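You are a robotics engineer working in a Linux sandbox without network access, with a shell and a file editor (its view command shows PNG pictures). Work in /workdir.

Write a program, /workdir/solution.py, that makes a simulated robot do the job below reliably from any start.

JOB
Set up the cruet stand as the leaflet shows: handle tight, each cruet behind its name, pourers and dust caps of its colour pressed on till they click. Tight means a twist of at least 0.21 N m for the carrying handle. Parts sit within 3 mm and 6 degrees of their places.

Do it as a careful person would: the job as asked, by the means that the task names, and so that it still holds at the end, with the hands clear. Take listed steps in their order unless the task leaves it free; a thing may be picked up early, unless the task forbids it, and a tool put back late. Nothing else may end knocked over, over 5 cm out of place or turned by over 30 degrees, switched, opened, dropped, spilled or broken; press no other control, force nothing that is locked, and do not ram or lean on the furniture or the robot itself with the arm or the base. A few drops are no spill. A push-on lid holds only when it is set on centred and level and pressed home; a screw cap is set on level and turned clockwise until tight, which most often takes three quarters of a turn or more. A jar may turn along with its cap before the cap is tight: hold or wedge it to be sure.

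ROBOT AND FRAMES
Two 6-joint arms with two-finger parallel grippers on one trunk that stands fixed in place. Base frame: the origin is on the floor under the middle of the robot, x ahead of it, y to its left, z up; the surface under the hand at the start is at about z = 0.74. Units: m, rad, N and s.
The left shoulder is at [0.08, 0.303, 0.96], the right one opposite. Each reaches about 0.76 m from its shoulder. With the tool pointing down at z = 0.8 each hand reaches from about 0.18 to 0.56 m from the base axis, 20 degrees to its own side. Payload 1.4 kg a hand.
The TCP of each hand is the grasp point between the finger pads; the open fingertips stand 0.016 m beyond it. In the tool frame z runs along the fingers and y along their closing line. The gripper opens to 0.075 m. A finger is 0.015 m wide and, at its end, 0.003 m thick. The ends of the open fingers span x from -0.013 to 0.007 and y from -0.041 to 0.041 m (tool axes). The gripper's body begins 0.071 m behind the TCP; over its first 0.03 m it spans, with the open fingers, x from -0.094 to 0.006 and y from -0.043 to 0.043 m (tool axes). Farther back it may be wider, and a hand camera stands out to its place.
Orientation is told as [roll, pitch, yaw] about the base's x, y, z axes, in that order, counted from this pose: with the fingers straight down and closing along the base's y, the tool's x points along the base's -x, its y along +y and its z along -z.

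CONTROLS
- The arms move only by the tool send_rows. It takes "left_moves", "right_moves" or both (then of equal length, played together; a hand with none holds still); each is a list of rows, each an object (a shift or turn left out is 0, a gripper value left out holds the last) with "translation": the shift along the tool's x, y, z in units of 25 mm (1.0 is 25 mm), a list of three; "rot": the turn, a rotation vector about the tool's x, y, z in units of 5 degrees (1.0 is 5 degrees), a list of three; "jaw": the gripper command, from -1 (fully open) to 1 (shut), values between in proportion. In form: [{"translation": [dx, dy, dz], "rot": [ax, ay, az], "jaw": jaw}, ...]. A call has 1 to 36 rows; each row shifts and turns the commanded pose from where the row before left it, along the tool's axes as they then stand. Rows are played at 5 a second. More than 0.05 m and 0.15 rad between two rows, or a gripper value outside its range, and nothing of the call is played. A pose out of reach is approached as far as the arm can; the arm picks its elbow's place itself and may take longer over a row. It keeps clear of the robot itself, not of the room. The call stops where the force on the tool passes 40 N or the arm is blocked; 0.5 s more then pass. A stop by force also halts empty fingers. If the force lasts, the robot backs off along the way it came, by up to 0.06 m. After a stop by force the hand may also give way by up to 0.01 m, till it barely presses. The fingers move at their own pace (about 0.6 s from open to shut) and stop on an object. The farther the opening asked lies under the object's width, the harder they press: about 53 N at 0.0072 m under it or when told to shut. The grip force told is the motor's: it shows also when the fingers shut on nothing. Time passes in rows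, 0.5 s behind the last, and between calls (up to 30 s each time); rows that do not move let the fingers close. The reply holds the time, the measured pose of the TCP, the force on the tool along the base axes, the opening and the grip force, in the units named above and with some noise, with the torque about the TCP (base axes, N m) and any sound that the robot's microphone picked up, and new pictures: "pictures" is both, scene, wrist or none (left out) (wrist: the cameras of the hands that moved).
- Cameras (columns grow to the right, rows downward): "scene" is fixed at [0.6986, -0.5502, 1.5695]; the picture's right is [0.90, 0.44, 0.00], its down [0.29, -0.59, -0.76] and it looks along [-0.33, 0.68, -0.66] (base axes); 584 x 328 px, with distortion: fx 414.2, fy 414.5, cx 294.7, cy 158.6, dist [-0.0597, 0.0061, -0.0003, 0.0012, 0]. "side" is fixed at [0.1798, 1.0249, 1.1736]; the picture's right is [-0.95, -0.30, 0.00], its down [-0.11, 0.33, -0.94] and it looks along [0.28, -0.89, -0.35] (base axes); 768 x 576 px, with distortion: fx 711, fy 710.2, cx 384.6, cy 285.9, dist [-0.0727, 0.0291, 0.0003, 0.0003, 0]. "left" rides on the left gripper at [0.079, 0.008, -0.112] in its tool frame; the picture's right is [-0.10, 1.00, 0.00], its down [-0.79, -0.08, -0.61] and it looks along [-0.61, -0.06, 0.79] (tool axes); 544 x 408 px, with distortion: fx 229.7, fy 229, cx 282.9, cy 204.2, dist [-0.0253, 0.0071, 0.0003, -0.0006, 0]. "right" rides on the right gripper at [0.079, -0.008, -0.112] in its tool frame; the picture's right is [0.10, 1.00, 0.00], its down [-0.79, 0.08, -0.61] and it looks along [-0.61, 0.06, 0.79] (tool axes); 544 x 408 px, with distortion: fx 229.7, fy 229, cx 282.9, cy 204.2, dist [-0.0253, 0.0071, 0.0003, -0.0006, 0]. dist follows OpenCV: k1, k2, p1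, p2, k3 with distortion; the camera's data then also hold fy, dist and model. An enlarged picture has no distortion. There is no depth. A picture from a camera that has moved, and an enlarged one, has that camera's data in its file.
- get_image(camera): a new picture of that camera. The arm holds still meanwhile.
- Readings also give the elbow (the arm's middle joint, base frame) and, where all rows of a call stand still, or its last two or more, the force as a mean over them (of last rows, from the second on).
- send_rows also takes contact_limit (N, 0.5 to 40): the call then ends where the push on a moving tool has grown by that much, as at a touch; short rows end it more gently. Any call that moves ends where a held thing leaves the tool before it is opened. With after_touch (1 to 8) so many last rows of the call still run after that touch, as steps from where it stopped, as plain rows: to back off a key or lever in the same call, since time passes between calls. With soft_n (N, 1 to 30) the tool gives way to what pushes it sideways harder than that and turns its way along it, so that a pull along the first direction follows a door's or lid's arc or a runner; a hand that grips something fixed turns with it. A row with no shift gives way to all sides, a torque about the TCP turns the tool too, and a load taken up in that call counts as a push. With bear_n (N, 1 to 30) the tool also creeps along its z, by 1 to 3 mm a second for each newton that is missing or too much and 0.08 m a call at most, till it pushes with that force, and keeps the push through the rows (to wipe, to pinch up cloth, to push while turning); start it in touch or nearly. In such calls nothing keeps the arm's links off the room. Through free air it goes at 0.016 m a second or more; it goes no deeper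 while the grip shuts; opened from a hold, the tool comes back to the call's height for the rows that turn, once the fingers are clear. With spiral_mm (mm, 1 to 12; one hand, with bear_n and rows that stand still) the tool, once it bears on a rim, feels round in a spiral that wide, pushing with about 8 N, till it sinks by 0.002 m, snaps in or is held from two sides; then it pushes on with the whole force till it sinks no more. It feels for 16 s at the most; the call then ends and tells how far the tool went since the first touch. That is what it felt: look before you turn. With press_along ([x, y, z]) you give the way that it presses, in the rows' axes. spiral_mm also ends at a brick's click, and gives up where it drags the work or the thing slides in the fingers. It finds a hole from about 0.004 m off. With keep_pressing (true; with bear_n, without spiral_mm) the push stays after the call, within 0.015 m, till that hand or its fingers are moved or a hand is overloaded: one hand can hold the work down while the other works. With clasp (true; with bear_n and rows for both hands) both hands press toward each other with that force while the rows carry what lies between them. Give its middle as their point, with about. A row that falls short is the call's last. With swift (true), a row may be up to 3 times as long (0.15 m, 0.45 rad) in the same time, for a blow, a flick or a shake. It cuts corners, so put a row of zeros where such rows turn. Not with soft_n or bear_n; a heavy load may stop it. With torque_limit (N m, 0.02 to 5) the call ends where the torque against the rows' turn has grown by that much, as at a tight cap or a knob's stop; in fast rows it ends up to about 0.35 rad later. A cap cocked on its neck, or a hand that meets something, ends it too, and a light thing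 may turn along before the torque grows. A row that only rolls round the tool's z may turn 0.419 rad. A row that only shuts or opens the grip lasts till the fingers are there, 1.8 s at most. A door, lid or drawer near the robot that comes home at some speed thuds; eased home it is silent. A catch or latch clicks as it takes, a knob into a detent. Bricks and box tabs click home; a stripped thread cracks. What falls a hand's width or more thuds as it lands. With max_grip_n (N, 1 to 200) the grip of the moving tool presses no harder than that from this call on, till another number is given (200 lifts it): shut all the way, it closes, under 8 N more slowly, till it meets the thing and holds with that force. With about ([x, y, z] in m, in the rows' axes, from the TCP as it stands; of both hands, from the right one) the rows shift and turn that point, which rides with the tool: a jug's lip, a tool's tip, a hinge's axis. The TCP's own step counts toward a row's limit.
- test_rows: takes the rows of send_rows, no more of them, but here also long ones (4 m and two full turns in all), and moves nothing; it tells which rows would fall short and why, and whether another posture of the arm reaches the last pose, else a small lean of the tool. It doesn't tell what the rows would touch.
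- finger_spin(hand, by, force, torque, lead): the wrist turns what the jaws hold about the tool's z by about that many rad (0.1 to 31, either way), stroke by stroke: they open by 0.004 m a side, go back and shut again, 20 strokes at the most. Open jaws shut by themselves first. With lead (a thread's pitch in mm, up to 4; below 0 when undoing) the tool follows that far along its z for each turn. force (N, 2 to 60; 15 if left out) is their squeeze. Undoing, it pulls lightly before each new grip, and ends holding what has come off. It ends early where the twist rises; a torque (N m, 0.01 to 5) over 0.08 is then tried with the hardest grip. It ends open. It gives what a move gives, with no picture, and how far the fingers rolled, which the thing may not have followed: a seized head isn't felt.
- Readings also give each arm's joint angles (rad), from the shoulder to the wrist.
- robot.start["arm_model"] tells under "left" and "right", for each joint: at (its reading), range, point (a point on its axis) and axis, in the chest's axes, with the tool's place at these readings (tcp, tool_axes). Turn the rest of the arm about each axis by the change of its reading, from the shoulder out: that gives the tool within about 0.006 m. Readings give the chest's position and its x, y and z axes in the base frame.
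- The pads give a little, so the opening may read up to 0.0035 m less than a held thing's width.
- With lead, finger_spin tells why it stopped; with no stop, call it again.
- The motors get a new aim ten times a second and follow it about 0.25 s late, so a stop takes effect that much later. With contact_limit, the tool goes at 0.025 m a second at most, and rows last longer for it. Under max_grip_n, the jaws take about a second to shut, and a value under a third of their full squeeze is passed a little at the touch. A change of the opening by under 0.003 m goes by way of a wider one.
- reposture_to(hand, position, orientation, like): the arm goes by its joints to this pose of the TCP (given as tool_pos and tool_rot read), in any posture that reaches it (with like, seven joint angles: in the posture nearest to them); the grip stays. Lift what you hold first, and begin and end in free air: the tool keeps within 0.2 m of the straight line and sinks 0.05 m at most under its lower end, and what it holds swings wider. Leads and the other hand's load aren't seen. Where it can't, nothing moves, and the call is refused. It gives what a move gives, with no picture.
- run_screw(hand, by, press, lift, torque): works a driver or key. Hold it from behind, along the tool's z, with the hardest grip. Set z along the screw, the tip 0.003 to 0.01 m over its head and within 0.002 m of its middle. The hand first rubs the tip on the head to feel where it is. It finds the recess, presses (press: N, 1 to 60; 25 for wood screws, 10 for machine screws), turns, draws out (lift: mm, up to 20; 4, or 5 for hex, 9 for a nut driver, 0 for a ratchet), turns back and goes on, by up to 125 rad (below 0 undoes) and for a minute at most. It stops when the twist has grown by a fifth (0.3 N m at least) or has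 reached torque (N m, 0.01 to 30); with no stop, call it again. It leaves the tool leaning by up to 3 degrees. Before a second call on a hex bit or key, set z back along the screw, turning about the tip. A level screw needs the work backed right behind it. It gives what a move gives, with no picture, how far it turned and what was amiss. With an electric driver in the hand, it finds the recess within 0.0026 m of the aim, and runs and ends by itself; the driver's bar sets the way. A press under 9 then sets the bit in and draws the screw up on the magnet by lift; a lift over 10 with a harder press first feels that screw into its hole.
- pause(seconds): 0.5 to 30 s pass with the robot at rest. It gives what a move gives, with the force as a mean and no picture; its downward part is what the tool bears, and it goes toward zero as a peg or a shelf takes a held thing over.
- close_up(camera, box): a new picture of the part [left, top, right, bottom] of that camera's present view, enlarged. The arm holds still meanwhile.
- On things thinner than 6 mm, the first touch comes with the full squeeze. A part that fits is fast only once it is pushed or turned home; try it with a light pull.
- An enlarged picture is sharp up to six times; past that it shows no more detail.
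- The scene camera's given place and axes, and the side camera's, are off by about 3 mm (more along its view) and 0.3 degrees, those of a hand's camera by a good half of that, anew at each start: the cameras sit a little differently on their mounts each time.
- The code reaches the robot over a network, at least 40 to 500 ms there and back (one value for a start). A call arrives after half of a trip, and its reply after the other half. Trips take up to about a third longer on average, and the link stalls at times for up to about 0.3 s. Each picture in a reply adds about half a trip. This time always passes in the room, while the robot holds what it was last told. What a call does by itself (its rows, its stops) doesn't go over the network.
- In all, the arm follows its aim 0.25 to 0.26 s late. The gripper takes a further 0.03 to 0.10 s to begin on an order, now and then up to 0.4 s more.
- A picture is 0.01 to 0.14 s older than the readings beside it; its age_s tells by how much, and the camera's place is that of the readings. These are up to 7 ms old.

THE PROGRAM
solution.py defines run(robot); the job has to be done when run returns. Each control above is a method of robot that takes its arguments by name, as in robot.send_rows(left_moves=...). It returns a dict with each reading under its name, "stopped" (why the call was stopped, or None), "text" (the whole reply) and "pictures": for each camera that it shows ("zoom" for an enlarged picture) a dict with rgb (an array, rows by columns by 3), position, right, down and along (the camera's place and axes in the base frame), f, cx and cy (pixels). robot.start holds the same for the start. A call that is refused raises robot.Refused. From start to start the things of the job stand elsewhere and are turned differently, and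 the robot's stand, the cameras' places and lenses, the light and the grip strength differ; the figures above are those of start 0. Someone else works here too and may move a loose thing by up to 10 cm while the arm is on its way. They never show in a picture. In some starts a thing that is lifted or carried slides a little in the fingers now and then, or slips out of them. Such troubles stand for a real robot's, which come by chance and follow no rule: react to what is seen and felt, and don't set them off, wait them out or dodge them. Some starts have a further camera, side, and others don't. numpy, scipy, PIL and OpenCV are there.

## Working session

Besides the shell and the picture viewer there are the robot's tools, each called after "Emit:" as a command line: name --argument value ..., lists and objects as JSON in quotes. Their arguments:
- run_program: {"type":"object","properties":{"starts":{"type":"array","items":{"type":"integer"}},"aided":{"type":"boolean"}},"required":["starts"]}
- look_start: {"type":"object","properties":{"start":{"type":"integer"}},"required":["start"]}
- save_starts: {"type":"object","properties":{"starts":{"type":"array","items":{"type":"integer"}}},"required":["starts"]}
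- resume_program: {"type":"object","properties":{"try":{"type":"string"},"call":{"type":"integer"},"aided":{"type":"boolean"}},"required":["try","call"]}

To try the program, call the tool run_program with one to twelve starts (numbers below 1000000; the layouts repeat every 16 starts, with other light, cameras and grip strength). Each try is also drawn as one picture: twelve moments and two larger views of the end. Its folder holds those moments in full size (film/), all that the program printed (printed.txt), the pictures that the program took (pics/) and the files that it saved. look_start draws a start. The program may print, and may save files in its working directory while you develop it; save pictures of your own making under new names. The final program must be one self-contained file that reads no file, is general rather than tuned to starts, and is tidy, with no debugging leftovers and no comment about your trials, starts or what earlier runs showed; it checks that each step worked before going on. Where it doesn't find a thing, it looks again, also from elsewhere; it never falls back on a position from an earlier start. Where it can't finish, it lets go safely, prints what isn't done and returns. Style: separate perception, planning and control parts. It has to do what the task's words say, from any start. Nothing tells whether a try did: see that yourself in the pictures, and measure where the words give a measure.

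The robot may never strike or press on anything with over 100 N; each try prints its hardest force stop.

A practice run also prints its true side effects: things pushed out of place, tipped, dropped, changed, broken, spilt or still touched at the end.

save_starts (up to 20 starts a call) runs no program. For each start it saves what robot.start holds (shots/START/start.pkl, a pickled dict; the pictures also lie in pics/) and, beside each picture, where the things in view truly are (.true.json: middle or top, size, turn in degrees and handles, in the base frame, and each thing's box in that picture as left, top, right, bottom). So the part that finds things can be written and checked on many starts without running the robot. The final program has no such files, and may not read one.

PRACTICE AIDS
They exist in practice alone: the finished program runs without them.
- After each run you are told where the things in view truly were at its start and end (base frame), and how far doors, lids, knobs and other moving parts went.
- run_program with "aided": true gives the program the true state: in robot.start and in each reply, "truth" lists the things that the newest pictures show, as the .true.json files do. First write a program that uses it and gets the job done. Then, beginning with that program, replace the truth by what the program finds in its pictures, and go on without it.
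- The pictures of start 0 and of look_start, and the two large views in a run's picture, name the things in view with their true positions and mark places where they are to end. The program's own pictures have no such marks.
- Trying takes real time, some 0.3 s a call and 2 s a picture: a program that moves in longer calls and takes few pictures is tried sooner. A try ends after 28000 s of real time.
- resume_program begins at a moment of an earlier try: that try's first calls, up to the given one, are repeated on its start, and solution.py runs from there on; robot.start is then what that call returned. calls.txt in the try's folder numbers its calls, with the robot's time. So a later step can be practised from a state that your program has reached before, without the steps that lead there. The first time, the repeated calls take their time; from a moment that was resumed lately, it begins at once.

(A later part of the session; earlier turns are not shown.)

```bash
cd /workdir && cat src/k_hand.py src/m_job.py src/n_run.py
```

```text
# ======================================================================================
# Control: one arm. Its joints are springs with friction, so each aim is the wanted angle
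# plus a lead for the friction plus the twist that gives the wanted force.
# ======================================================================================

STIFFNESS = np.array([80, 80, 80, 10, 10, 10.0])
FRICTION_LEAD = np.array([3.5, 11, 6, 5, 3, 4]) * 1e-3
FRICTION_FORCE = np.array([14, 14, 7])
LEAST_STEP = np.array([0.6, 0.4, 0.6, 2, 2, 3]) * 1e-3
AIM_SLACK = np.array([0.1, 0.1, 0.1, -0.02, -0.02, -0.02])
MAX_ROWS = 36


def row_between(start, end):
    step = inverse(start) @ end
    return {'translation': (step[:3, 3] / 0.025).tolist(), 'rot': (vector_of(step[:3, :3]) / (5 * DEG)).tolist()}


class Setback(Exception):
    """A step went wrong in a way that another try may put right."""


class Slip(Setback):
    """The part is no longer held well enough to go on with."""


class Impasse(Setback):
    """As things are seen to stand, there is no way to do the step."""


@contextmanager
def stopping_at(reason):
    """Takes a stop for this reason as a proper end of the move."""
    try:
        yield
    except Setback as stop:
        if reason not in str(stop):
            raise


class Eye:
    """A fixed camera."""

    def __init__(self, robot, belief, name):
        self.robot, self.name, self.lens = robot, name, View(robot.start['pictures'][name])
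        self.camera = Frame(belief, None, self.lens.pose, spread(3.5, 0.3))

    def call(self, control, **arguments):
        try:
            return getattr(self.robot, control)(**arguments)
        except self.robot.Refused as refusal:
            raise Setback('%s was refused: %s' % (control, refusal))

    def picture(self, points=None, margin=8):
        """A new view, enlarged round the points if there are any."""
        if points is None:
            reply = self.call('get_image', camera=self.name)
        else:
            self.lens.pose = self.camera.pose
            pixels = self.lens.project(points)
            low = np.clip(pixels.min(axis=0) - margin, 0, self.lens.size - 60)
            high = np.clip(pixels.max(axis=0) + margin, low + 60, self.lens.size)
            reply = self.call('close_up', camera=self.name, box=[int(v) for v in (*low, *high)])
        view = View(reply['pictures'][self.name if points is None else 'zoom'], self.lens.cast)
        self.take_in_picture(reply, view)
        view.pose = self.camera.pose
        return view

    def take_in_picture(self, reply, view):
        pass


class Hand(Eye):
    """An arm with its gripper and its camera."""

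    def __init__(self, robot, belief, name):
        super().__init__(robot, belief, name)
        self.root_as_read = pose_of((0.06, 0.3 if name == 'left' else -0.3, 0.96))
        self.root = Frame(belief, None, self.root_as_read, spread(10, (0.4, 0.4, 0.01)))
        as_read = self.pose_in(robot.start)
        self.joints = Joints(belief, self.root, arm_angles(inverse(self.root_as_read) @ as_read))
        self.tool = Frame(belief, self.joints, np.eye(4), spread((1, 1, 2.5), 0.05))
        self.mount_as_read = inverse(as_read) @ self.lens.pose
        self.camera.attach(self.tool, self.mount_as_read, spread(1.7, 0.2))
        self.aim, self.bias, self.friction = self.joints.reading, np.zeros(6), FRICTION_LEAD
        self.heading, self.load, self.other, self.sounds = np.zeros(6), None, None, ''
        self.take_in(robot.start)

    def pose_in(self, reply):
        rotation = Rotation.from_euler('xyz', reply[self.name + '_tool_rot']).as_matrix() @ TOOL_DOWN
        return pose_of(reply[self.name + '_tool_pos'], rotation)

    def read(self, as_read):
        self.joints.read(arm_angles(inverse(self.root_as_read) @ as_read))

    def take_in(self, reply):
        self.read(self.pose_in(reply))
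        self.opening = reply[self.name + '_gripper_width']
        self.force, self.moment = np.array(reply[self.name + '_force']), np.array(reply[self.name + '_moment'])
        self.tool.shape = gripper_shape(round(self.opening / MM, 1))

    def angles_for(self, poses):
        """What the joints read when the tool truly stands at these poses."""
        return arm_angles(inverse(self.root.pose) @ poses @ inverse(self.tool.local)) - self.joints.offset

    def posture(self, poses):
        """The angles at which the joints truly stand then."""
        return arm_angles(inverse(self.root_as_read) @ poses)

    def margin(self, poses):
        return np.minimum(joint_margin(self.angles_for(poses)), joint_margin(self.posture(poses)))

    def jacobian(self, q, point):
        axes = np.kron(np.eye(2), self.root.pose[:3, :3])
        return axes @ arm_jacobian(q + self.joints.offset, carry(inverse(self.root.pose), point))

    def send(self, aims, jaw=None, **limits):
        """Plays the rows that take the joints' aim through these values."""
        waypoints = [self.aim]
        for aim in np.clip(np.reshape(aims, (-1, 6)), JOINT_LOW - AIM_SLACK, JOINT_HIGH + AIM_SLACK):
            step = step_between(arm_chain(waypoints[-1])[0], arm_chain(aim)[0])
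            count = int(max(norm(step[:3]) / 0.042, norm(step[3:]) / 0.13)) + 1
            waypoints += list(np.linspace(waypoints[-1], aim, count + 1)[1:])
        waypoints += [self.aim] * (len(waypoints) == 1)
        rows = [row_between(arm_chain(start)[0], arm_chain(end)[0]) for start, end in zip(waypoints, waypoints[1:])]
        if jaw is not None:
            rows[0]['jaw'] = float(np.clip(1 - 2 * jaw / MAX_OPENING, -1, 1))
        for first in range(0, len(rows), MAX_ROWS):
            reply = self.call('send_rows', **{self.name + '_moves': rows[first:first + MAX_ROWS]}, **limits)
            self.aim = waypoints[min(first + MAX_ROWS, len(rows))]
            self.take_in(reply)
            self.sounds += str(reply.get('heard', ''))
            if reply['stopped']:
                self.aim = self.joints.reading
                if self.load is None and 'left the tool' in reply['stopped']:
                    return
                raise Setback(reply['stopped'])
            if 'out of reach' in reply['text']:
                self.aim = self.joints.reading + self.bias + self.heading * self.friction
                raise Setback('the %s arm fell short' % self.name)

    def drive(self, path, pushes=None, at=None, **options):
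        """Moves the joints along a path; pushes are the forces and torques to exert at a point meanwhile."""
        aims, before = [], self.joints.reading
        wrenches = np.zeros((len(path), 6)) if pushes is None else np.broadcast_to(pushes, (len(path), 6))
        for q, wrench in zip(path, wrenches):
            self.heading = np.clip(self.heading + (q - before) / LEAST_STEP, -1, 1)
            torque = self.jacobian(q, self.tool.position if at is None else at).T @ wrench
            if self.load is not None:
                tcp = (self.root.pose @ arm_chain(q + self.joints.offset)[0])[:3, 3]
                torque = torque + self.jacobian(q, tcp)[2] * self.load.kind.weight
            aims.append(q + self.bias + self.heading * self.friction + torque / STIFFNESS)
            before = q
        self.send(aims, **options)
        if pushes is None and norm(self.force / FRICTION_FORCE) < 1:
            learnt = np.clip(path[-1] - self.joints.reading, -0.012, 0.012)
            self.bias = np.clip(self.bias + 0.5 * learnt, -0.05, 0.05)
            self.friction = np.clip(self.friction + 0.15 * self.heading * learnt, *np.outer((0.4, 2), FRICTION_LEAD))

    def move(self, target, step=0.03, **options):
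        self.drive(self.angles_for(straight(self, self.tool.pose, target, step)), **options)

    def grip(self, opening):
        self.send([], opening)

    def grips(self, part):
        return abs(self.opening - part.width + 0.0015) < 0.003

    def twist(self, axis):
        """The torque about an upright axis that resists a clockwise turn."""
        return (self.moment + np.cross(self.tool.position - axis, self.force))[2]

    def error(self, target, point):
        """Shift of a point (tool frame) and turn that would bring the tool to the target."""
        return np.r_[carry(target, point) - carry(self.tool.pose, point), step_between(self.tool.pose, target)[3:]]

    def nudge(self, target, point, wrist=True, rows=1, **options):
        """A small move toward the target; the wrist, whose joints jerk most, can be left at rest."""
        q, error = self.joints.reading, self.error(target, point)
        count = 6 if wrist else 3
        change = np.linalg.solve(self.jacobian(q, carry(self.tool.pose, point))[:count, :count], error[:count])
        if not wrist:
            self.heading[3:] = 0
        self.drive(q + np.outer(np.arange(1, rows + 1) / rows, np.pad(change, (0, 6 - count))), **options)

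    def settle(self, target, point, sideways, height, turn=1.0 * DEG, tries=8):
        """Brings a point of the tool within these bounds of its place; tells whether it got there."""
        for tried in range(tries + 1):
            error = self.error(target, point)
            turned = norm(error[3:]) > turn
            if norm(error[:2]) < sideways and abs(error[2]) < height and not turned:
                return True
            if tried < tries:
                self.nudge(target, point, wrist=turned, rows=1 + int(norm(error[:3]) / 0.008))
        return False

    def relax(self):
        """Stops pushing on whatever the hand touches."""
        self.heading = np.zeros(6)
        self.drive([self.joints.reading] * 2, np.zeros(6))

    def press(self, point, force, sway=0.0):
        """Pushes down at a point, swaying round once and a half if asked to."""
        angles = np.arange(12) * np.pi / 4 if sway else []
        pushes = [(sway * np.cos(a), sway * np.sin(a), -force, 0, 0, 0) for a in angles] + [(0, 0, -force, 0, 0, 0)] * 2
        self.heading = np.zeros(6)
        with stopping_at('blocked'):
            self.drive([self.joints.reading] * len(pushes), pushes, point)

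    def wiggle(self, point, force, angle):
        """Pushes down at a point while turning to and fro about the upright through it."""
        turns = angle * np.array([0.5, 1, 0.5, 0, -0.5, -1, -0.5, 0] * 2)
        path = self.angles_for(np.array([turned_about(point, turn, self.tool.pose) for turn in turns]))
        self.drive(path, (0, 0, -force, 0, 0, 0), point)

    def take_in_picture(self, reply, view):
        self.sounds += str(reply.get('heard', ''))
        self.read(view.pose @ inverse(self.mount_as_read))


# ======================================================================================
# The job: taking each part and seating it
# ======================================================================================

ROUNDS, TRIES, MAX_STROKES = 3, 12, 40
FREE_TWIST, SEATED_TWIST, TIGHT_TWIST = 0.17, 0.25, 0.45
CLICK_FORCE, NO_PUSH = 19, np.zeros(6)


class Job(Scout):
    """The worker is the hand that is at a part or holds it, and that part is the work."""

    def __init__(self, world):
        super().__init__(world)
        self.worker = self.work = self.last_grasp = None

    def tool_for(self, part, seat, height):
        return seat.target(part, height) @ inverse(part.local)

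    def pick(self, part, transfer):
        world, hand, (grasp, part.width, play) = self.world, transfer.hand, transfer.grip
        self.make_way(hand.other, [part.pose @ grasp, *transfer.onward])
        hand.grip(part.width + play)
        self.travel(hand, plan_overlook(self.room(hand), backed_off(part.pose @ grasp, HOVER)))
        self.check_places(hand)
        self.worker, self.work, self.last_grasp = hand, part, (hand, part.pose @ grasp)
        self.travel(hand, backed_off(part.pose @ grasp, HOVER))
        for distance in (0.015, 0.0):
            part.loosen(spread((2, 2, 0.1), (0.1, 0.1, 1)) if lean_of(part.pose) < 0.5 else spread((2, 2, 0.5), 2))
            if not world.sees(hand, part):
                part.lost = True
                raise Setback('the %s is not where it was' % part.name)
            hand.move(backed_off(part.pose @ grasp, distance + 0.002), 0.01)
            hand.settle(backed_off(part.pose @ grasp, distance), GRIP_POINT, 1.5 * MM, 1.5 * MM, 1.5 * DEG, tries=3)
        part.origin, seated = part.pose, world.seats[part].engages(part)
        unsquared = step_between(inverse(grasp), inverse(hand.tool.pose) @ part.pose) * (1, 0, 1, 0, 1, 0)
        self.close_on(hand, part)
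        part.attach(hand.tool, nudged(inverse(grasp), unsquared), spread((1.5, 0.7, 1.5), (1, 2.5, 1)))
        hand.load, hand.sounds, part.fast = part, '', False
        if not seated:
            self.lift(hand, part)

    def lift(self, hand, part):
        """Raises the part off its rest and sees that it has come along."""
        taken = part.local
        hand.move(raised(hand.tool.pose, part.kind.lift), 0.005)
        if not hand.grips(part) or not self.world.track([hand], [part], part.skin)[part]:
            raise Slip('the %s does not show in the hand' % part.name)
        slide = part.local @ inverse(taken)
        if norm(carry(slide, GRIP_POINT) - GRIP_POINT) > part.kind.slack:
            raise Slip('the %s has slid in the fingers' % part.name)

    def close_on(self, hand, part):
        hand.grip(0)
        if not hand.grips(part):
            raise Setback('the fingers did not close on the %s' % part.name)

    def watch(self, eyes, part, seat):
        """Measures a part against its seat."""
        world = self.world
        guard = world.parts['guard']
        stand = [world.base, guard] if guard.rides_on(world.base) else [world.base]
        points = np.vstack([part.skin, seat.mouth + 0.016 * np.array(list(product((-1, 1), repeat=3)))])
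        seen = world.track(eyes, list(dict.fromkeys([part, seat.host, *stand])), points)
        if not seen[part] and part.parent is seat.host:
            part.lost = True
        hosts = stand if seat.host is world.base else [seat.host]
        if not seen[part] or len(eyes) > 1 and not any(seen[host] for host in hosts):
            raise Setback('the %s or its seat does not show where it should' % part.name)

    def bring_over(self, hand, part, seat):
        """Holds the part over its seat, with the other hand's camera watching from the side."""
        for _ in range(3):
            held = part.local
            sides, _, cost = best_side(hand, part, part.grip, seat, self.world.others(part))
            if not np.isfinite(cost):
                raise Setback('there is no room to seat the %s' % part.name)
            at_seat = seat.pose @ sides @ inverse(held)
            self.make_way(hand.other, at_seat)
            self.travel(hand, raised(at_seat[0], seat.depth + LEAD_IN))
            self.try_travel(hand.other, plan_lookout(hand.other, seat, self.world.others(), at_seat))
            self.watch([hand, hand.other], part, seat)
            if span(hand, at_seat[0], seat.pose @ sides[0] @ inverse(part.local)) < 0.015:
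                return

    def descend(self, hand, part, seat, height):
        """Lowers the part to a height over its seat, working it loose where it sticks."""
        for _ in range(4):
            hand.move(self.tool_for(part, seat, height), 0.004, pushes=NO_PUSH)
            if seat.height(part) < height + 0.012:
                return
            hand.relax()
            hand.wiggle(part.position, 2, 6 * DEG)
            self.confirm_entry(hand, part, seat)
        raise Setback('the %s sticks' % part.name)

    def enter(self, hand, part, seat, level):
        """Gets the part's lower end past a level at which the way to its seat narrows."""
        plunge = min(0.006, 0.6 * level)
        passed = lambda: seat.height(part) < level - 0.65 * plunge
        if seat.height(part) > level + 0.03:
            self.descend(hand, part, seat, level + 0.009)
        for _ in range(4):
            tip = carry(part.local, seat.tip)
            hand.settle(self.tool_for(part, seat, level + 0.007), tip, 1.5 * MM, 2.5 * MM, tries=2)
            self.watch([hand, hand.other], part, seat)
            tip = carry(part.local, seat.tip)
            hand.settle(self.tool_for(part, seat, level + 0.003), tip, 0.7 * MM, 1.5 * MM, 1.3 * DEG)
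            hand.nudge(self.tool_for(part, seat, level - plunge), tip, wrist=False, rows=3, pushes=NO_PUSH)
            for sway in (0, 1.5, 2.5):
                if not passed():
                    hand.press(carry(hand.tool.pose, tip), 3, sway)
            if passed() and seat.engages(part):
                return
            hand.move(raised(hand.tool.pose, level + 0.007 - seat.height(part)), 0.005)
        raise Setback('the %s does not go in' % part.name)

    def confirm_entry(self, hand, part, seat):
        self.watch([hand, hand.other], part, seat)
        if not seat.engages(part):
            hand.move(raised(hand.tool.pose, max(seat.depth + 0.007 - seat.height(part), 0)), 0.005)
            raise Setback('the %s is not on its seat' % part.name)

    def bed(self, hand, part, seat):
        """Lowers the part and works it down to the bottom."""
        for force, sway in ((4, 0), (3, 0), (4, 3), (6, 3), (9, 3.5)):
            hand.move(self.tool_for(part, seat, 0), 0.004, pushes=NO_PUSH)
            if (force, sway) != (4, 0):
                hand.wiggle(part.position, force, (3 if part.kind.symmetry else 9) * DEG)
            hand.press(part.position, force, sway)
            if seat.height(part) < 0.004 or force == 9:
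                self.confirm_entry(hand, part, seat)
                if seat.height(part) < 1.2 * MM:
                    break

    def click(self, hand, part, seat):
        """Presses until the part clicks. One that has clicked before takes the hardest push in silence."""
        hand.move(self.tool_for(part, seat, 0), 0.004, pushes=NO_PUSH)
        for force, sway in ((8, 0), (13, 0), (18, 2), (24, 3)):
            if 'snap' not in hand.sounds:
                hand.press(part.position, force, sway)
        if 'snap' in hand.sounds:
            part.fast = True
        else:
            borne = hand.force[2]
            self.confirm_entry(hand, part, seat)
            part.fast = borne > CLICK_FORCE and seat.height(part) < 1.5 * MM

    def screw(self, hand, part, seat):
        """Runs the handle down its thread, stroke by stroke, and tightens it."""
        start_height = (THREAD_START - HANDLE_SEAT) * MM
        hand.move(self.tool_for(part, seat, min(start_height, seat.height(part))), 0.004, pushes=NO_PUSH)
        hand.press(part.position, 4)
        self.confirm_entry(hand, part, seat)
        grasp = part.grip.pose
        sides, stroke, _ = best_side(hand, part, part.grip, seat, self.world.others(part))
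        facing, hand.load = (seat.pose @ sides[0])[:3, :3], None
        part.put(seat.host, raised(seat.pose, min(start_height, seat.height(part))), spread((0.3, 0.3, 1), 0.5))
        start = lambda: pose_of(part.position, facing) @ grasp
        for count in range(MAX_STROKES):
            if abs(heading_of(hand, start()) - heading_of(hand, hand.tool.pose)) > 12 * DEG:
                self.swing_back(hand, part, start())
                part.loosen(spread((0, 0, 0.4), 0))
                seat.host.loosen(spread((1, 1, 0), (0, 0, 1)))
                if count % 2:
                    self.watch([hand], part, seat)
                hand.settle(start(), GRIP_POINT, 1.2 * MM, 1.5 * MM, 1.5 * DEG, tries=3)
                self.close_on(hand, part)
            if self.turn(hand, part, max(stroke, 40 * DEG), 4, torque_limit=SEATED_TWIST) and self.tighten(hand, part):
                seat.host.loosen(spread((3, 3, 0), (0, 0, 5)))
                part.loosen(spread((0, 0, 1), 0))
                part.fast = True
                return
        raise Setback('the handle does not come tight')

    def swing_back(self, hand, part, start):
        hand.relax()
        hand.grip(part.width + RELEASE_PLAY)
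        back = heading_of(hand, hand.tool.pose) - heading_of(hand, start)
        angles = np.linspace(back, 0, int(abs(back) / 0.11) + 2)[1:]
        hand.drive(hand.angles_for(np.array([turned_about(part.position, angle, start) for angle in angles])))

    def turn(self, hand, part, angle, force, **limit):
        """Turns the gripped handle clockwise while pressing on it; tells whether the twist stopped that."""
        angles = np.linspace(0, -angle, int(angle / (5 * DEG)) + 2)[1:]
        path = hand.angles_for(np.array([turned_about(part.position, angle, hand.tool.pose) for angle in angles]))
        with stopping_at('torque'):
            hand.drive(path, (0, 0, -force, 0, 0, 0), part.position, **limit)
            return False
        return True

    def tighten(self, hand, part):
        """Turns on in small steps until the twist shows that the handle is tight, or that it still runs free."""
        twists = []
        for angle in (4.9, 4.9, 4.9, 5.5, 6, 7, 8):
            self.turn(hand, part, angle * DEG, 8)
            twists.append(hand.twist(part.position))
            if twists[-1] > TIGHT_TWIST or len(twists) > 2 and twists[-1] < FREE_TWIST:
                return twists[-1] > TIGHT_TWIST
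        return np.median(twists[-3:]) > 0.38

    def let_go(self, hand, part, host):
        hand.relax()
        if hand.load is part:
            part.put(host, part.pose, spread(1, 1.5))
        hand.load = self.worker = None
        hand.grip(min(part.width + RELEASE_PLAY, MAX_OPENING))
        hand.move(backed_off(hand.tool.pose, HOVER), 0.008)

    def insert(self, hand, part, seat):
        if not seat.engages(part):
            self.bring_over(hand, part, seat)
        for level in seat.levels:
            if seat.height(part) > level - 0.003 or not seat.engages(part):
                self.enter(hand, part, seat, level)
        (self.screw if seat.screwed else self.click if seat.clicks else self.bed)(hand, part, seat)
        self.let_go(hand, part, seat.host)
        self.watch([hand, hand.other], part, seat)

    def set_down(self, hand, part, pose):
        """Puts the held part down in a free place."""
        if norm((part.position - pose[:3, 3])[:2]) > 0.015 or norm(part.pose[:3, 2] - pose[:3, 2]) > 0.4:
            spot = spare_seat(self.world.base, pose)
            goal = placing(0, hand, part.grip, part, spot, self.world.others(part)).onward[0]
            self.make_way(hand.other, [goal])
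            self.travel(hand, raised(goal, part.kind.lift))
            self.world.track([hand], [part], part.skin)
        pose = pose @ spin(yaw_of(inverse(pose) @ part.pose))
        goal, rise = pose @ inverse(part.local), part.position[2] - pose[2, 3]
        if rise > 0.006:
            hand.settle(raised(goal, rise), part.local[:3, 3], MM, 3 * MM, 2 * DEG, tries=4)
            hand.move(goal, 0.004, pushes=NO_PUSH)
        hand.press(hand.tool.position, 1.5)
        self.let_go(hand, part, None)
        part.lost = True

    def take(self, part, seat):
        """Picks a part up for its seat; if it lies awkwardly for that, it is first put down better."""
        world, others = self.world, self.world.others(part)
        ways = seatings(world.hands, part, seat, others)
        if not ways:
            raise Impasse('there is no room to seat the %s' % part.name)
        direct = plan_transfer(part, part.pose, ways, others)
        if not np.isfinite(direct.cost):
            spots = spare_spots(part, others, world.table, self.rng)
            detour, spot = plan_detour(world.hands, part, ways, world.base, others, spots)
            if spot is None:
                raise Impasse('the %s cannot be reached' % part.name)
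            self.pick(part, detour)
            self.set_down(detour.hand, part, spot)
            raise Setback('the %s has been put down anew' % part.name)
        self.pick(part, direct)

    def recover(self, put_back):
        """Frees the worker, unless it still holds its part and is to try again."""
        hand, part = self.worker, self.work
        if hand is None:
            return
        seat = self.world.seats[part]
        if hand.load is not None and not hand.grips(part):
            part.attach(None, part.pose, FALLEN)
            part.lost, hand.load = True, None
        if hand.load is None:
            self.let_go(hand, part, None)
        elif seat.engages(part) and (put_back or seat.guide is not None):
            self.let_go(hand, part, seat.host)
            part.lost = True
        elif put_back:
            self.set_down(hand, part, part.origin)
        else:
            hand.relax()

    def mount(self, part):
        """Brings a part home, whatever state it is in."""
        seat, failures, impasses, put_back = self.world.seats[part], 0, 0, False
        self.searched.clear()
        for tried in range(TRIES + 1):
            if self.worker is None and seat.holds(part, snugly=tried in (1, 2)) or impasses > 2:
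                return
            try:
                self.recover(put_back or tried == TRIES or self.work is not part)
                if failures or part.lost:
                    self.look_round()
                if tried == TRIES or part.lost or seat.host.lost:
                    return
                if not seat.holds(part, snugly=True):
                    if self.worker is None:
                        self.take(part, seat)
                    self.insert(self.worker, part, seat)
            except Impasse as impasse:
                print('%s: %s' % (part.name, impasse))
                self.go_to_stations(STATIONS[impasses])
                impasses, part.lost = impasses + 1, True
            except Setback as setback:
                print('%s: %s' % (part.name, setback))
                failures += 1
                put_back = isinstance(setback, Slip) or failures % 3 == 0
                if self.worker is not None and not isinstance(setback, Slip):
                    part.failed_grasps.append(self.last_grasp)

    def withdraw(self):
        """Puts down whatever is still held, where it came from or else in a spare spot, and frees the hand."""
        for _ in range(5):
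            try:
                return self.recover(put_back=True)
            except Setback as setback:
                print('%s: %s' % (self.work.name, setback))
                for spot in spare_spots(self.work, self.world.others(self.work), self.world.table, self.rng)[:1]:
                    self.work.origin = spot

    def inspect(self):
        """Draws both hands back and measures the whole stand; gives the parts that are not home."""
        world = self.world
        self.go_to_stations(STATIONS[0])
        mounted = [part for part in world.others() if part.rides_on(world.base)]
        if mounted:
            points = np.vstack([part.skin for part in (world.base, *mounted)])
            for part, seen in world.track(world.eyes, [world.base, *mounted], points).items():
                part.lost = seen is False
        return [part for part, seat in world.seats.items() if not seat.holds(part)]

    def assemble(self):
        """Goes through the leaflet's steps in their order, as far as they succeed."""
        for part, seat in self.world.seats.items():
            try:
                self.mount(part)
            finally:
                self.withdraw()
            if not seat.holds(part):
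                return


def connect(robot):
    belief = Belief()
    left, right = Hand(robot, belief, 'left'), Hand(robot, belief, 'right')
    left.other, right.other = right, left
    fixed_eyes = [Eye(robot, belief, name) for name in ('scene', 'side') if name in robot.start['pictures']]
    return World(belief, [left, right], fixed_eyes)


def run(robot):
    job = Job(connect(robot))
    for _ in range(ROUNDS):
        try:
            if not job.surveyed:
                job.survey()
            job.assemble()
            if not job.inspect():
                break
        except (Setback, ArithmeticError, LookupError, ValueError) as trouble:
            print('The round was cut short: %s.' % trouble)
    undone = [part.name for part, seat in job.world.seats.items() if not seat.holds(part)]
    print('Not done: %s.' % ', '.join(undone) if undone else 'The cruet stand is set up.')
```

```bash
cd /workdir && cat tools/leafeval.py tools/leaflib.py tools/ed.py src/dev.py src/drops.py src/full.py; grep -n -i "leaflet" src/[a-d]_*.py src/[i-j]_*.py
```

```text
from leaflib import *
import lib
def evaluate(runs,drop_side=False,verbose=True):
    bad=0; rows=[]
    for run in runs:
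        st=load(0); W=connect(NS(start=st)); s=''; t0=time.time()
        for k in (0,1):
            views,base=views_of(run,k); W.base.put(None,base,spread(1,1))
            if drop_side: views=[v for v in views if v.name!='side']
            sc=[]
            for n in ('leaflet','other leaflet'):
                p=W.parts[n]
                if k and RESET and n=='leaflet': W.parts['other leaflet'].lost=True
                ev,_=W.evidence_on(p,views); rest=p.kind.rests['standing']
                if PAR and n!='leaflet': p.kind.facing=PAR; rest=spin(yaw_of(W.parts['leaflet'].pose))@rest
                f=search(ev,p.kind,rest,AREA)[0]; sc.append(f[0])
                sc.append(max(sum(e.scores([(p.shape,truths_of(run)[n!='leaflet'])],grid((-1,-1),(1,1),1)*.006) for e in ev)))
                if f[0]>GOOD_SCORE: p.put(None,f[1],ON_TABLE)
            P=[W.parts[n].pose for n in ('leaflet','other leaflet') if not W.parts[n].lost]
            E=[min([(norm(p[:2,3]-t[:2,3])*1000,abs(wrap(yaw_of(p)-yaw_of(t)))/DEG) for p in P],default=(999,99)) for t in truths_of(run)]
            s+=' | '+' '.join(f'{a:4.0f} {b:2.0f}' for a,b in E)+f'  n{len(P)} s {sc[0]:.2f}/{sc[1]:.2f} {sc[2]:.2f}/{sc[3]:.2f}'
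            rows.append([e[0] for e in E])
        if verbose and (verbose>1 or max(rows[-1]+rows[-2])>30): print(int(run.split('start')[1])%16,run,s,f'{time.time()-t0:.0f}s',flush=True)
    r=np.array(rows).reshape(-1,4); print('over 30 mm:',(r>30).sum(0),'of',len(r),'median',np.median(r,0))
PAR=None; RESET=False; AREA=SEARCH_AREA
if __name__=='__main__': evaluate(RUNS[::int(sys.argv[1])],len(sys.argv)>2)
from lib import *
TR=pickle.load(open('/workdir/leaf/truth.pk','rb'))
EXTRA={0:(.738,-.47),7:(.688,-.52),12:(.738,-.47),13:(.688,-.47),15:(.788,-.52),2:(.688,-.47)}
def truths_of(run):
    lay=int(run.split('start')[1])%16; ts=sorted(TR[lay].values(),key=lambda t:-t['centre'][1])
    if len(ts)<2: ts.append(dict(centre=[*EXTRA[lay],0],yaw=-90))
    return [truth_pose({'leaflet':t},'leaflet') for t in ts]
def views_of(run,k):
    g=pickle.load(open(f'/workdir/leaf/{run}.pkl','rb'))[k]; out=[]
    for d in g['views']:
        v=View.__new__(View); v.rgb=d['rgb'].astype(np.float32); v.f,v.centre,v.cast,v.pose=d['f'],d['centre'],d['cast'],d['pose']
        v.size=np.array(v.rgb.shape[1::-1]); v.blurred,v.maps={},{}; v.blind=v.enlarged(d['blind']); v.name=d['eye']; out.append(v)
    return out,g['base']
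RUNS=sorted((os.path.basename(f)[:-4] for f in glob.glob('/workdir/leaf/*.pkl')),key=lambda r:int(r.split('start')[1])%16)
def draw(run,k,poses,chart=None):
    ims=[]; lean=rot_x(-LEAFLET_LEAN)
    for v in views_of(run,k)[0]:
        im=np.ascontiguousarray(v.rgb.astype(np.uint8)[:,:,::-1])
        if chart is not None: im=cv2.cvtColor(np.uint8(np.clip(128+127*chart(v),0,255)),cv2.COLOR_GRAY2BGR)
        for ps,col in ((truths_of(run),(0,255,0)),(poses,(0,0,255))):
            for p in ps:
                c=np.array([lean@(x,0,z) for x,z in ((-210,0),(210,0),(210,299),(-210,299),(-210,0))])*MM
                pts=carry(p,np.vstack([np.linspace(a,b,40) for a,b in zip(c,c[1:])])); pts=pts[carry(inverse(v.pose),pts)[:,2]>.03]
                for q in v.project(pts): 
                    if v.shows(q): cv2.circle(im,(int(q[0]),int(q[1])),2,col,-1)
        im=cv2.resize(im,(440,int(im.shape[0]*440/im.shape[1]))); im=np.pad(im,((0,330-im.shape[0]),(0,0),(0,0))); cv2.putText(im,v.name,(5,20),0,.7,(0,255,255),2); ims.append(im)
    while len(ims)%4: ims.append(ims[0]*0)
    return np.vstack([np.hstack(ims[i:i+4]) for i in range(0,len(ims),4)])
def sub(p,pairs):
    p='/workdir/'+p; s=open(p).read()
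    for a,b in pairs:
        assert s.count(a)>=1,(p,a); s=s.replace(a,b)
    open(p,'w').write(s)
def between(p,a,b,new):
    p='/workdir/'+p; s=open(p).read(); i=s.index(a); j=len(s) if b is None else s.index(b,i); open(p,'w').write(s[:i]+new+s[j:])


# ---------------------------------------------------------------- development harness
import pickle, time, os, sys, traceback
np.set_printoptions(precision=2,suppress=True,linewidth=220)
class Rec:
    def __init__(s,robot): s.r=robot; s.log=[('start',{},robot.start)]; s.last=robot.start; s.Refused=robot.Refused; s.start=robot.start; s.truth={}; s.note(robot.start)
    def note(s,r):
        for t in r.get('truth') or []: s.truth[t['name']]=t
    def __getattr__(s,n):
        def f(**k):
            t0=time.time(); r=getattr(s.r,n)(**k); r['real']=(t0,time.time()); s.log.append((n,k,r)); s.note(r)
            if 'left_tool_pos' in r: s.last=r
            return r
        return f
    def dump(s): pickle.dump(s.log,open('log.pkl','wb')); pickle.dump(META,open('meta.pkl','wb'))
DBG=None
def dbg(*a):
    if DBG: print(f'[{len(RB.log)-1}]',*a,file=DBG,flush=True)
def harness(main):
    def run(robot):
        global DBG,RB
        RB=Rec(robot); DBG=open('dbg.txt','w'); os.makedirs('fit',exist_ok=True)
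        try: main(RB)
        finally: RB.dump()
    return run
def overlay(view,sets):
    im=view.rgb.astype(np.uint8).copy()
    for e in sets:
        for p,m,s in zip(e.outline.pixels,e.misfit,e.score):
            cv2.circle(im,(int(p[0]*16),int(p[1]*16)),14,(0,255,255) if abs(m)<1.5 and s>.1 else (255,0,255),-1,cv2.LINE_AA,4)
    return im
def save_fit(view,tag=''):
    if DBG: cv2.imwrite(f'fit/{len(RB.log)-1:04d}{tag}.jpg',overlay(view,getattr(view,'edge_sets',[]))[:,:,::-1])
TRUE_NAMES={'base':'marble base','rack':'peg block','leaflet':'leaflet','other leaflet':'leaflet','guard':'walnut guard','handle':'carrying handle','green cruet':'oil cruet','red cruet':'vinegar cruet','green pourer':'green pourer','red pourer':'red pourer','green cap':'green dust cap','red cap':'red dust cap'}
def truth_pose(T,n):
    t=T.get(TRUE_NAMES[n])
    if t is None: return None
    x,y,z=t['centre']; R=rot_z(t['yaw']*DEG)
    if n=='base': return pose_of([x,y,.74],R)@pose_of([0,.0091,0])
    if n=='leaflet': return pose_of([x,y,.74],R)@pose_of([0,-.0965,0])
    return pose_of([x,y,z-KINDS[n].shape.middle[2]],R)
def spy():
    fit0=World.fit
    q0=EdgeSet.quality; fv0=fit_view
    def quality(self,view): view.edge_sets.append(self); return q0(self,view)
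    def fv(belief,view,*a): view.edge_sets=[]; return fv0(belief,view,*a)
    EdgeSet.quality=quality; globals()['fit_view']=fv
    nm=lambda b:getattr(b,'name','fingers')
    def fit(self,view,camera,bodies,*a,**k):
        pre=[inverse(camera.pose)@b.pose for b in bodies]; c0=camera.pose
        q=fit0(self,view,camera,bodies,*a,**k)
        eye=[e.name for e in self.eyes if e.camera is camera][0]
        dbg('   fit',eye,' '.join(f'{nm(b)} {q.get(b,-1):.2f} {np.round(c0[:3,:3]@step_between(p,inverse(camera.pose)@b.pose)[:3]*1000,1)}' for b,p in zip(bodies,pre)))
        save_fit(view)
        META[len(RB.log)-1]=dict(camera=camera.pose,bodies=[nm(b) for b in bodies],poses={n:p.pose for n,p in self.parts.items() if not p.lost},tools={h.name:(h.tool.pose,h.opening) for h in self.hands},q=[q.get(b,-1) for b in bodies])
        return q
    World.fit=fit
    def wrap_(cls,name,before=None,after=None):
        f0=getattr(cls,name)
        def f(self,*a,**k):
            if before: dbg(name,before(self,*a,**k))
            r=f0(self,*a,**k)
            if after: dbg(name+' ->',after(self,r,*a,**k))
            return r
        setattr(cls,name,f)
    def where(part):
        tp=truth_pose(RB.truth,part.name)
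        return f"{part.name} {'LOST' if part.lost else ''} {np.round(part.position,3)} lean {lean_of(part.pose)/DEG:.0f}"+('' if tp is None else f" err {np.round((carry(part.pose,part.shape.middle)-carry(tp,part.shape.middle))*1000,1)}")
    def state(part,seat): return f"{part.name} off {np.round(seat.offset(part)*1000,1)} turn {np.round(step_between(part.pose,seat.target(part,0))[3:]/DEG,1)} fast {part.fast} TRUE {true_offset(part,seat)}"
    wrap_(World,'find',after=lambda s,r,p,v:where(p))
    wrap_(World,'find_again',after=lambda s,r,p,v:where(p))
    wrap_(World,'examine',before=lambda s,p,riv,e:f"{p.name} {[x.name for x in e]} {[(round(float(g.score),2),np.round(g.pose[:3,3],3).tolist(),round(lean_of(g.pose)/DEG)) for g in riv]}",after=lambda s,r,*a:f"trust {r[0]:.2f} {np.round(r[1][:3,3],3)} {lean_of(r[1])/DEG:.0f}")
    wrap_(Scout,'look_closer',before=lambda s,p:p.name)
    wrap_(Scout,'suspects',after=lambda s,r,e:f"{len(e)} {[p.name for p in r]}")
    wrap_(Job,'mount',before=lambda s,p:'===== '+p.name,after=lambda s,r,p:RB.dump() or '')
    wrap_(Job,'pick',before=lambda s,p,t:f"{p.name} {t.hand.name} tilt {np.pi-lean_of(t.grip.pose):.2f} width {t.grip.width} cost {t.cost:.2f}",after=lambda s,r,p,t:f"w {t.hand.opening}")
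    for n in ('bring_over','enter','bed','click','screw','insert','confirm_entry'): wrap_(Job,n,after=lambda s,r,h,p,seat,*a:state(p,seat)+' '+h.sounds)
    wrap_(Hand,'press',after=lambda s,r,pt,f,sway=0:f"{f} {sway} F {s.force} {s.sounds} "+(state(s.load,WORLD.seats[s.load]) if s.load else ''))
    wrap_(Hand,'wiggle',after=lambda s,r,pt,f,a:f"{f} "+(state(s.load,WORLD.seats[s.load]) if s.load else ''))
    wrap_(Job,'turn',after=lambda s,r,h,p,a,f,**k:f"{a/DEG:.0f} stop {r} twist {h.twist(p.position):.2f} F {h.force} h {WORLD.seats[p].height(p)*1000:.1f} "+str([(t['centre'],t['yaw']) for t in (RB.truth.get(n) for n in ('carrying handle','marble base')) if t]))
    rec0=Job.recover
    def rec(s,put_back):
        if s.worker is not None: dbg('recover',put_back)
        return rec0(s,put_back)
    Job.recover=rec
    wrap_(Job,'set_down',before=lambda s,h,p,pose:pose[:3,3])
    wrap_(Job,'inspect',after=lambda s,r:[p.name for p in r])
    init0=World.__init__
    def init(self,*a):
        global WORLD; WORLD=self; init0(self,*a)
    World.__init__=init
    i0=Setback.__init__
    def si(self,*a): i0(self,*a); dbg('SETBACK',*a)
    Setback.__init__=si
META={}
def true_offset(part,seat):
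    T=RB.truth; t=T.get(TRUE_NAMES[part.name]); h=seat.host
    if t is None or TRUE_NAMES[h.name] not in T: return None
    hp=truth_pose(T,h.name)
    if h.name!='base': hp=pose_of(np.array(T[TRUE_NAMES[h.name]]['centre'])-h.pose[:3,:3]@h.shape.middle,h.pose[:3,:3])
    return np.round((np.array(t['centre'])-carry(hp@seat.local,part.shape.middle))*1000,1).tolist(),t['tilt'],t['yaw']


# ---- deliberate drops, to practise recovery
import zlib
final_run=run
DROP={'rows':None,'inject':False,'todo':set()}
def main(rb):
    spy(); rng=np.random.default_rng(zlib.crc32(rb.start['pictures']['scene']['rgb'].tobytes()))
    DROP['todo']={n for n in ORDER if rng.random()<(0.3 if n=='guard' else 0.6)}
    lift0=Job.lift
    def lift(s,h,p):
        lift0(s,h,p)
        if p.name in DROP['todo']: DROP['todo'].discard(p.name); DROP['rows']=int(rng.integers(0,7))
    Job.lift=lift
    call0=Eye.call
    def call(s,control,**k):
        if DROP['inject'] and control=='send_rows':
            DROP['inject']=False; rows=k[s.name+'_moves']; rows[min(1,len(rows)-1)]['jaw']=float(1-2*(s.opening+.012)/.075)
        return call0(s,control,**k)
    Eye.call=call
    drive0=Hand.drive
    def drive(s,path,*a,**k):
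        if DROP['rows'] is not None and s.load is not None:
            n=DROP['rows']
            if a or k: DROP['rows']=None
            elif len(path)<=n: DROP['rows']-=len(path)
            else:
                DROP['rows']=None
                if n: drive0(s,path[:n])
                DROP['inject']=True; p=s.load; drive0(s,path[n:n+4]); s.grip(0); RB.pause(seconds=1.5); RB.get_image(camera='scene')
                t=RB.truth.get(TRUE_NAMES[p.name]); dbg('DROPPED',p.name,'from',np.round(p.position,3),'to',t['centre'],t['yaw'],t['tilt'],s.sounds[-20:])
                raise Setback('the held thing left the tool (deliberate)')
        return drive0(s,path,*a,**k)
    Hand.drive=drive
    def assemble(s):
        for part,seat in s.world.seats.items():
            if (seat.host is s.world.base or s.world.seats[seat.host].holds(seat.host)) and not getattr(part,'given_up',0):
                s.mount(part); s.withdraw(); part.given_up=not seat.holds(part)
                if part.given_up:
                    t=RB.truth.get(TRUE_NAMES[part.name]); dbg('GIVEN UP',part.name,t['centre'],t['yaw'],t['tilt'])
                    if part.name=='guard': return
    Job.assemble=assemble
    miss0=World.missing
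    World.missing=lambda s:[p for p in miss0(s) if not getattr(p,'given_up',0)]
    globals()['ROUNDS']=1
    final_run(rb)
run=harness(main)
final_run=run
def main(rb):
    spy(); final_run(rb)
run=harness(main)
src/d_parts.py:10:LEAFLET_LEAN = 28 * DEG
src/d_parts.py:73:def leaflet_shape():
src/d_parts.py:75:    lean = rot_x(-LEAFLET_LEAN)
src/d_parts.py:198:for name in ('leaflet', 'other leaflet'):
src/d_parts.py:199:    KINDS[name] = Kind(leaflet_shape(), ('paper', 130), 2 * np.pi, facing=(-165 * DEG, -15 * DEG))
src/i_seats.py:61:    """The parts in the order of the leaflet's steps, each with its seat."""
src/j_plan.py:7:WALL_BEHIND_LEAFLET = Shape().solid_box(550, 50, 0, 700, y=270)
src/j_plan.py:34:        self.things += [(WALL_BEHIND_LEAFLET, thing.pose) for thing in obstacles if thing.kind is KINDS['leaflet']]
```

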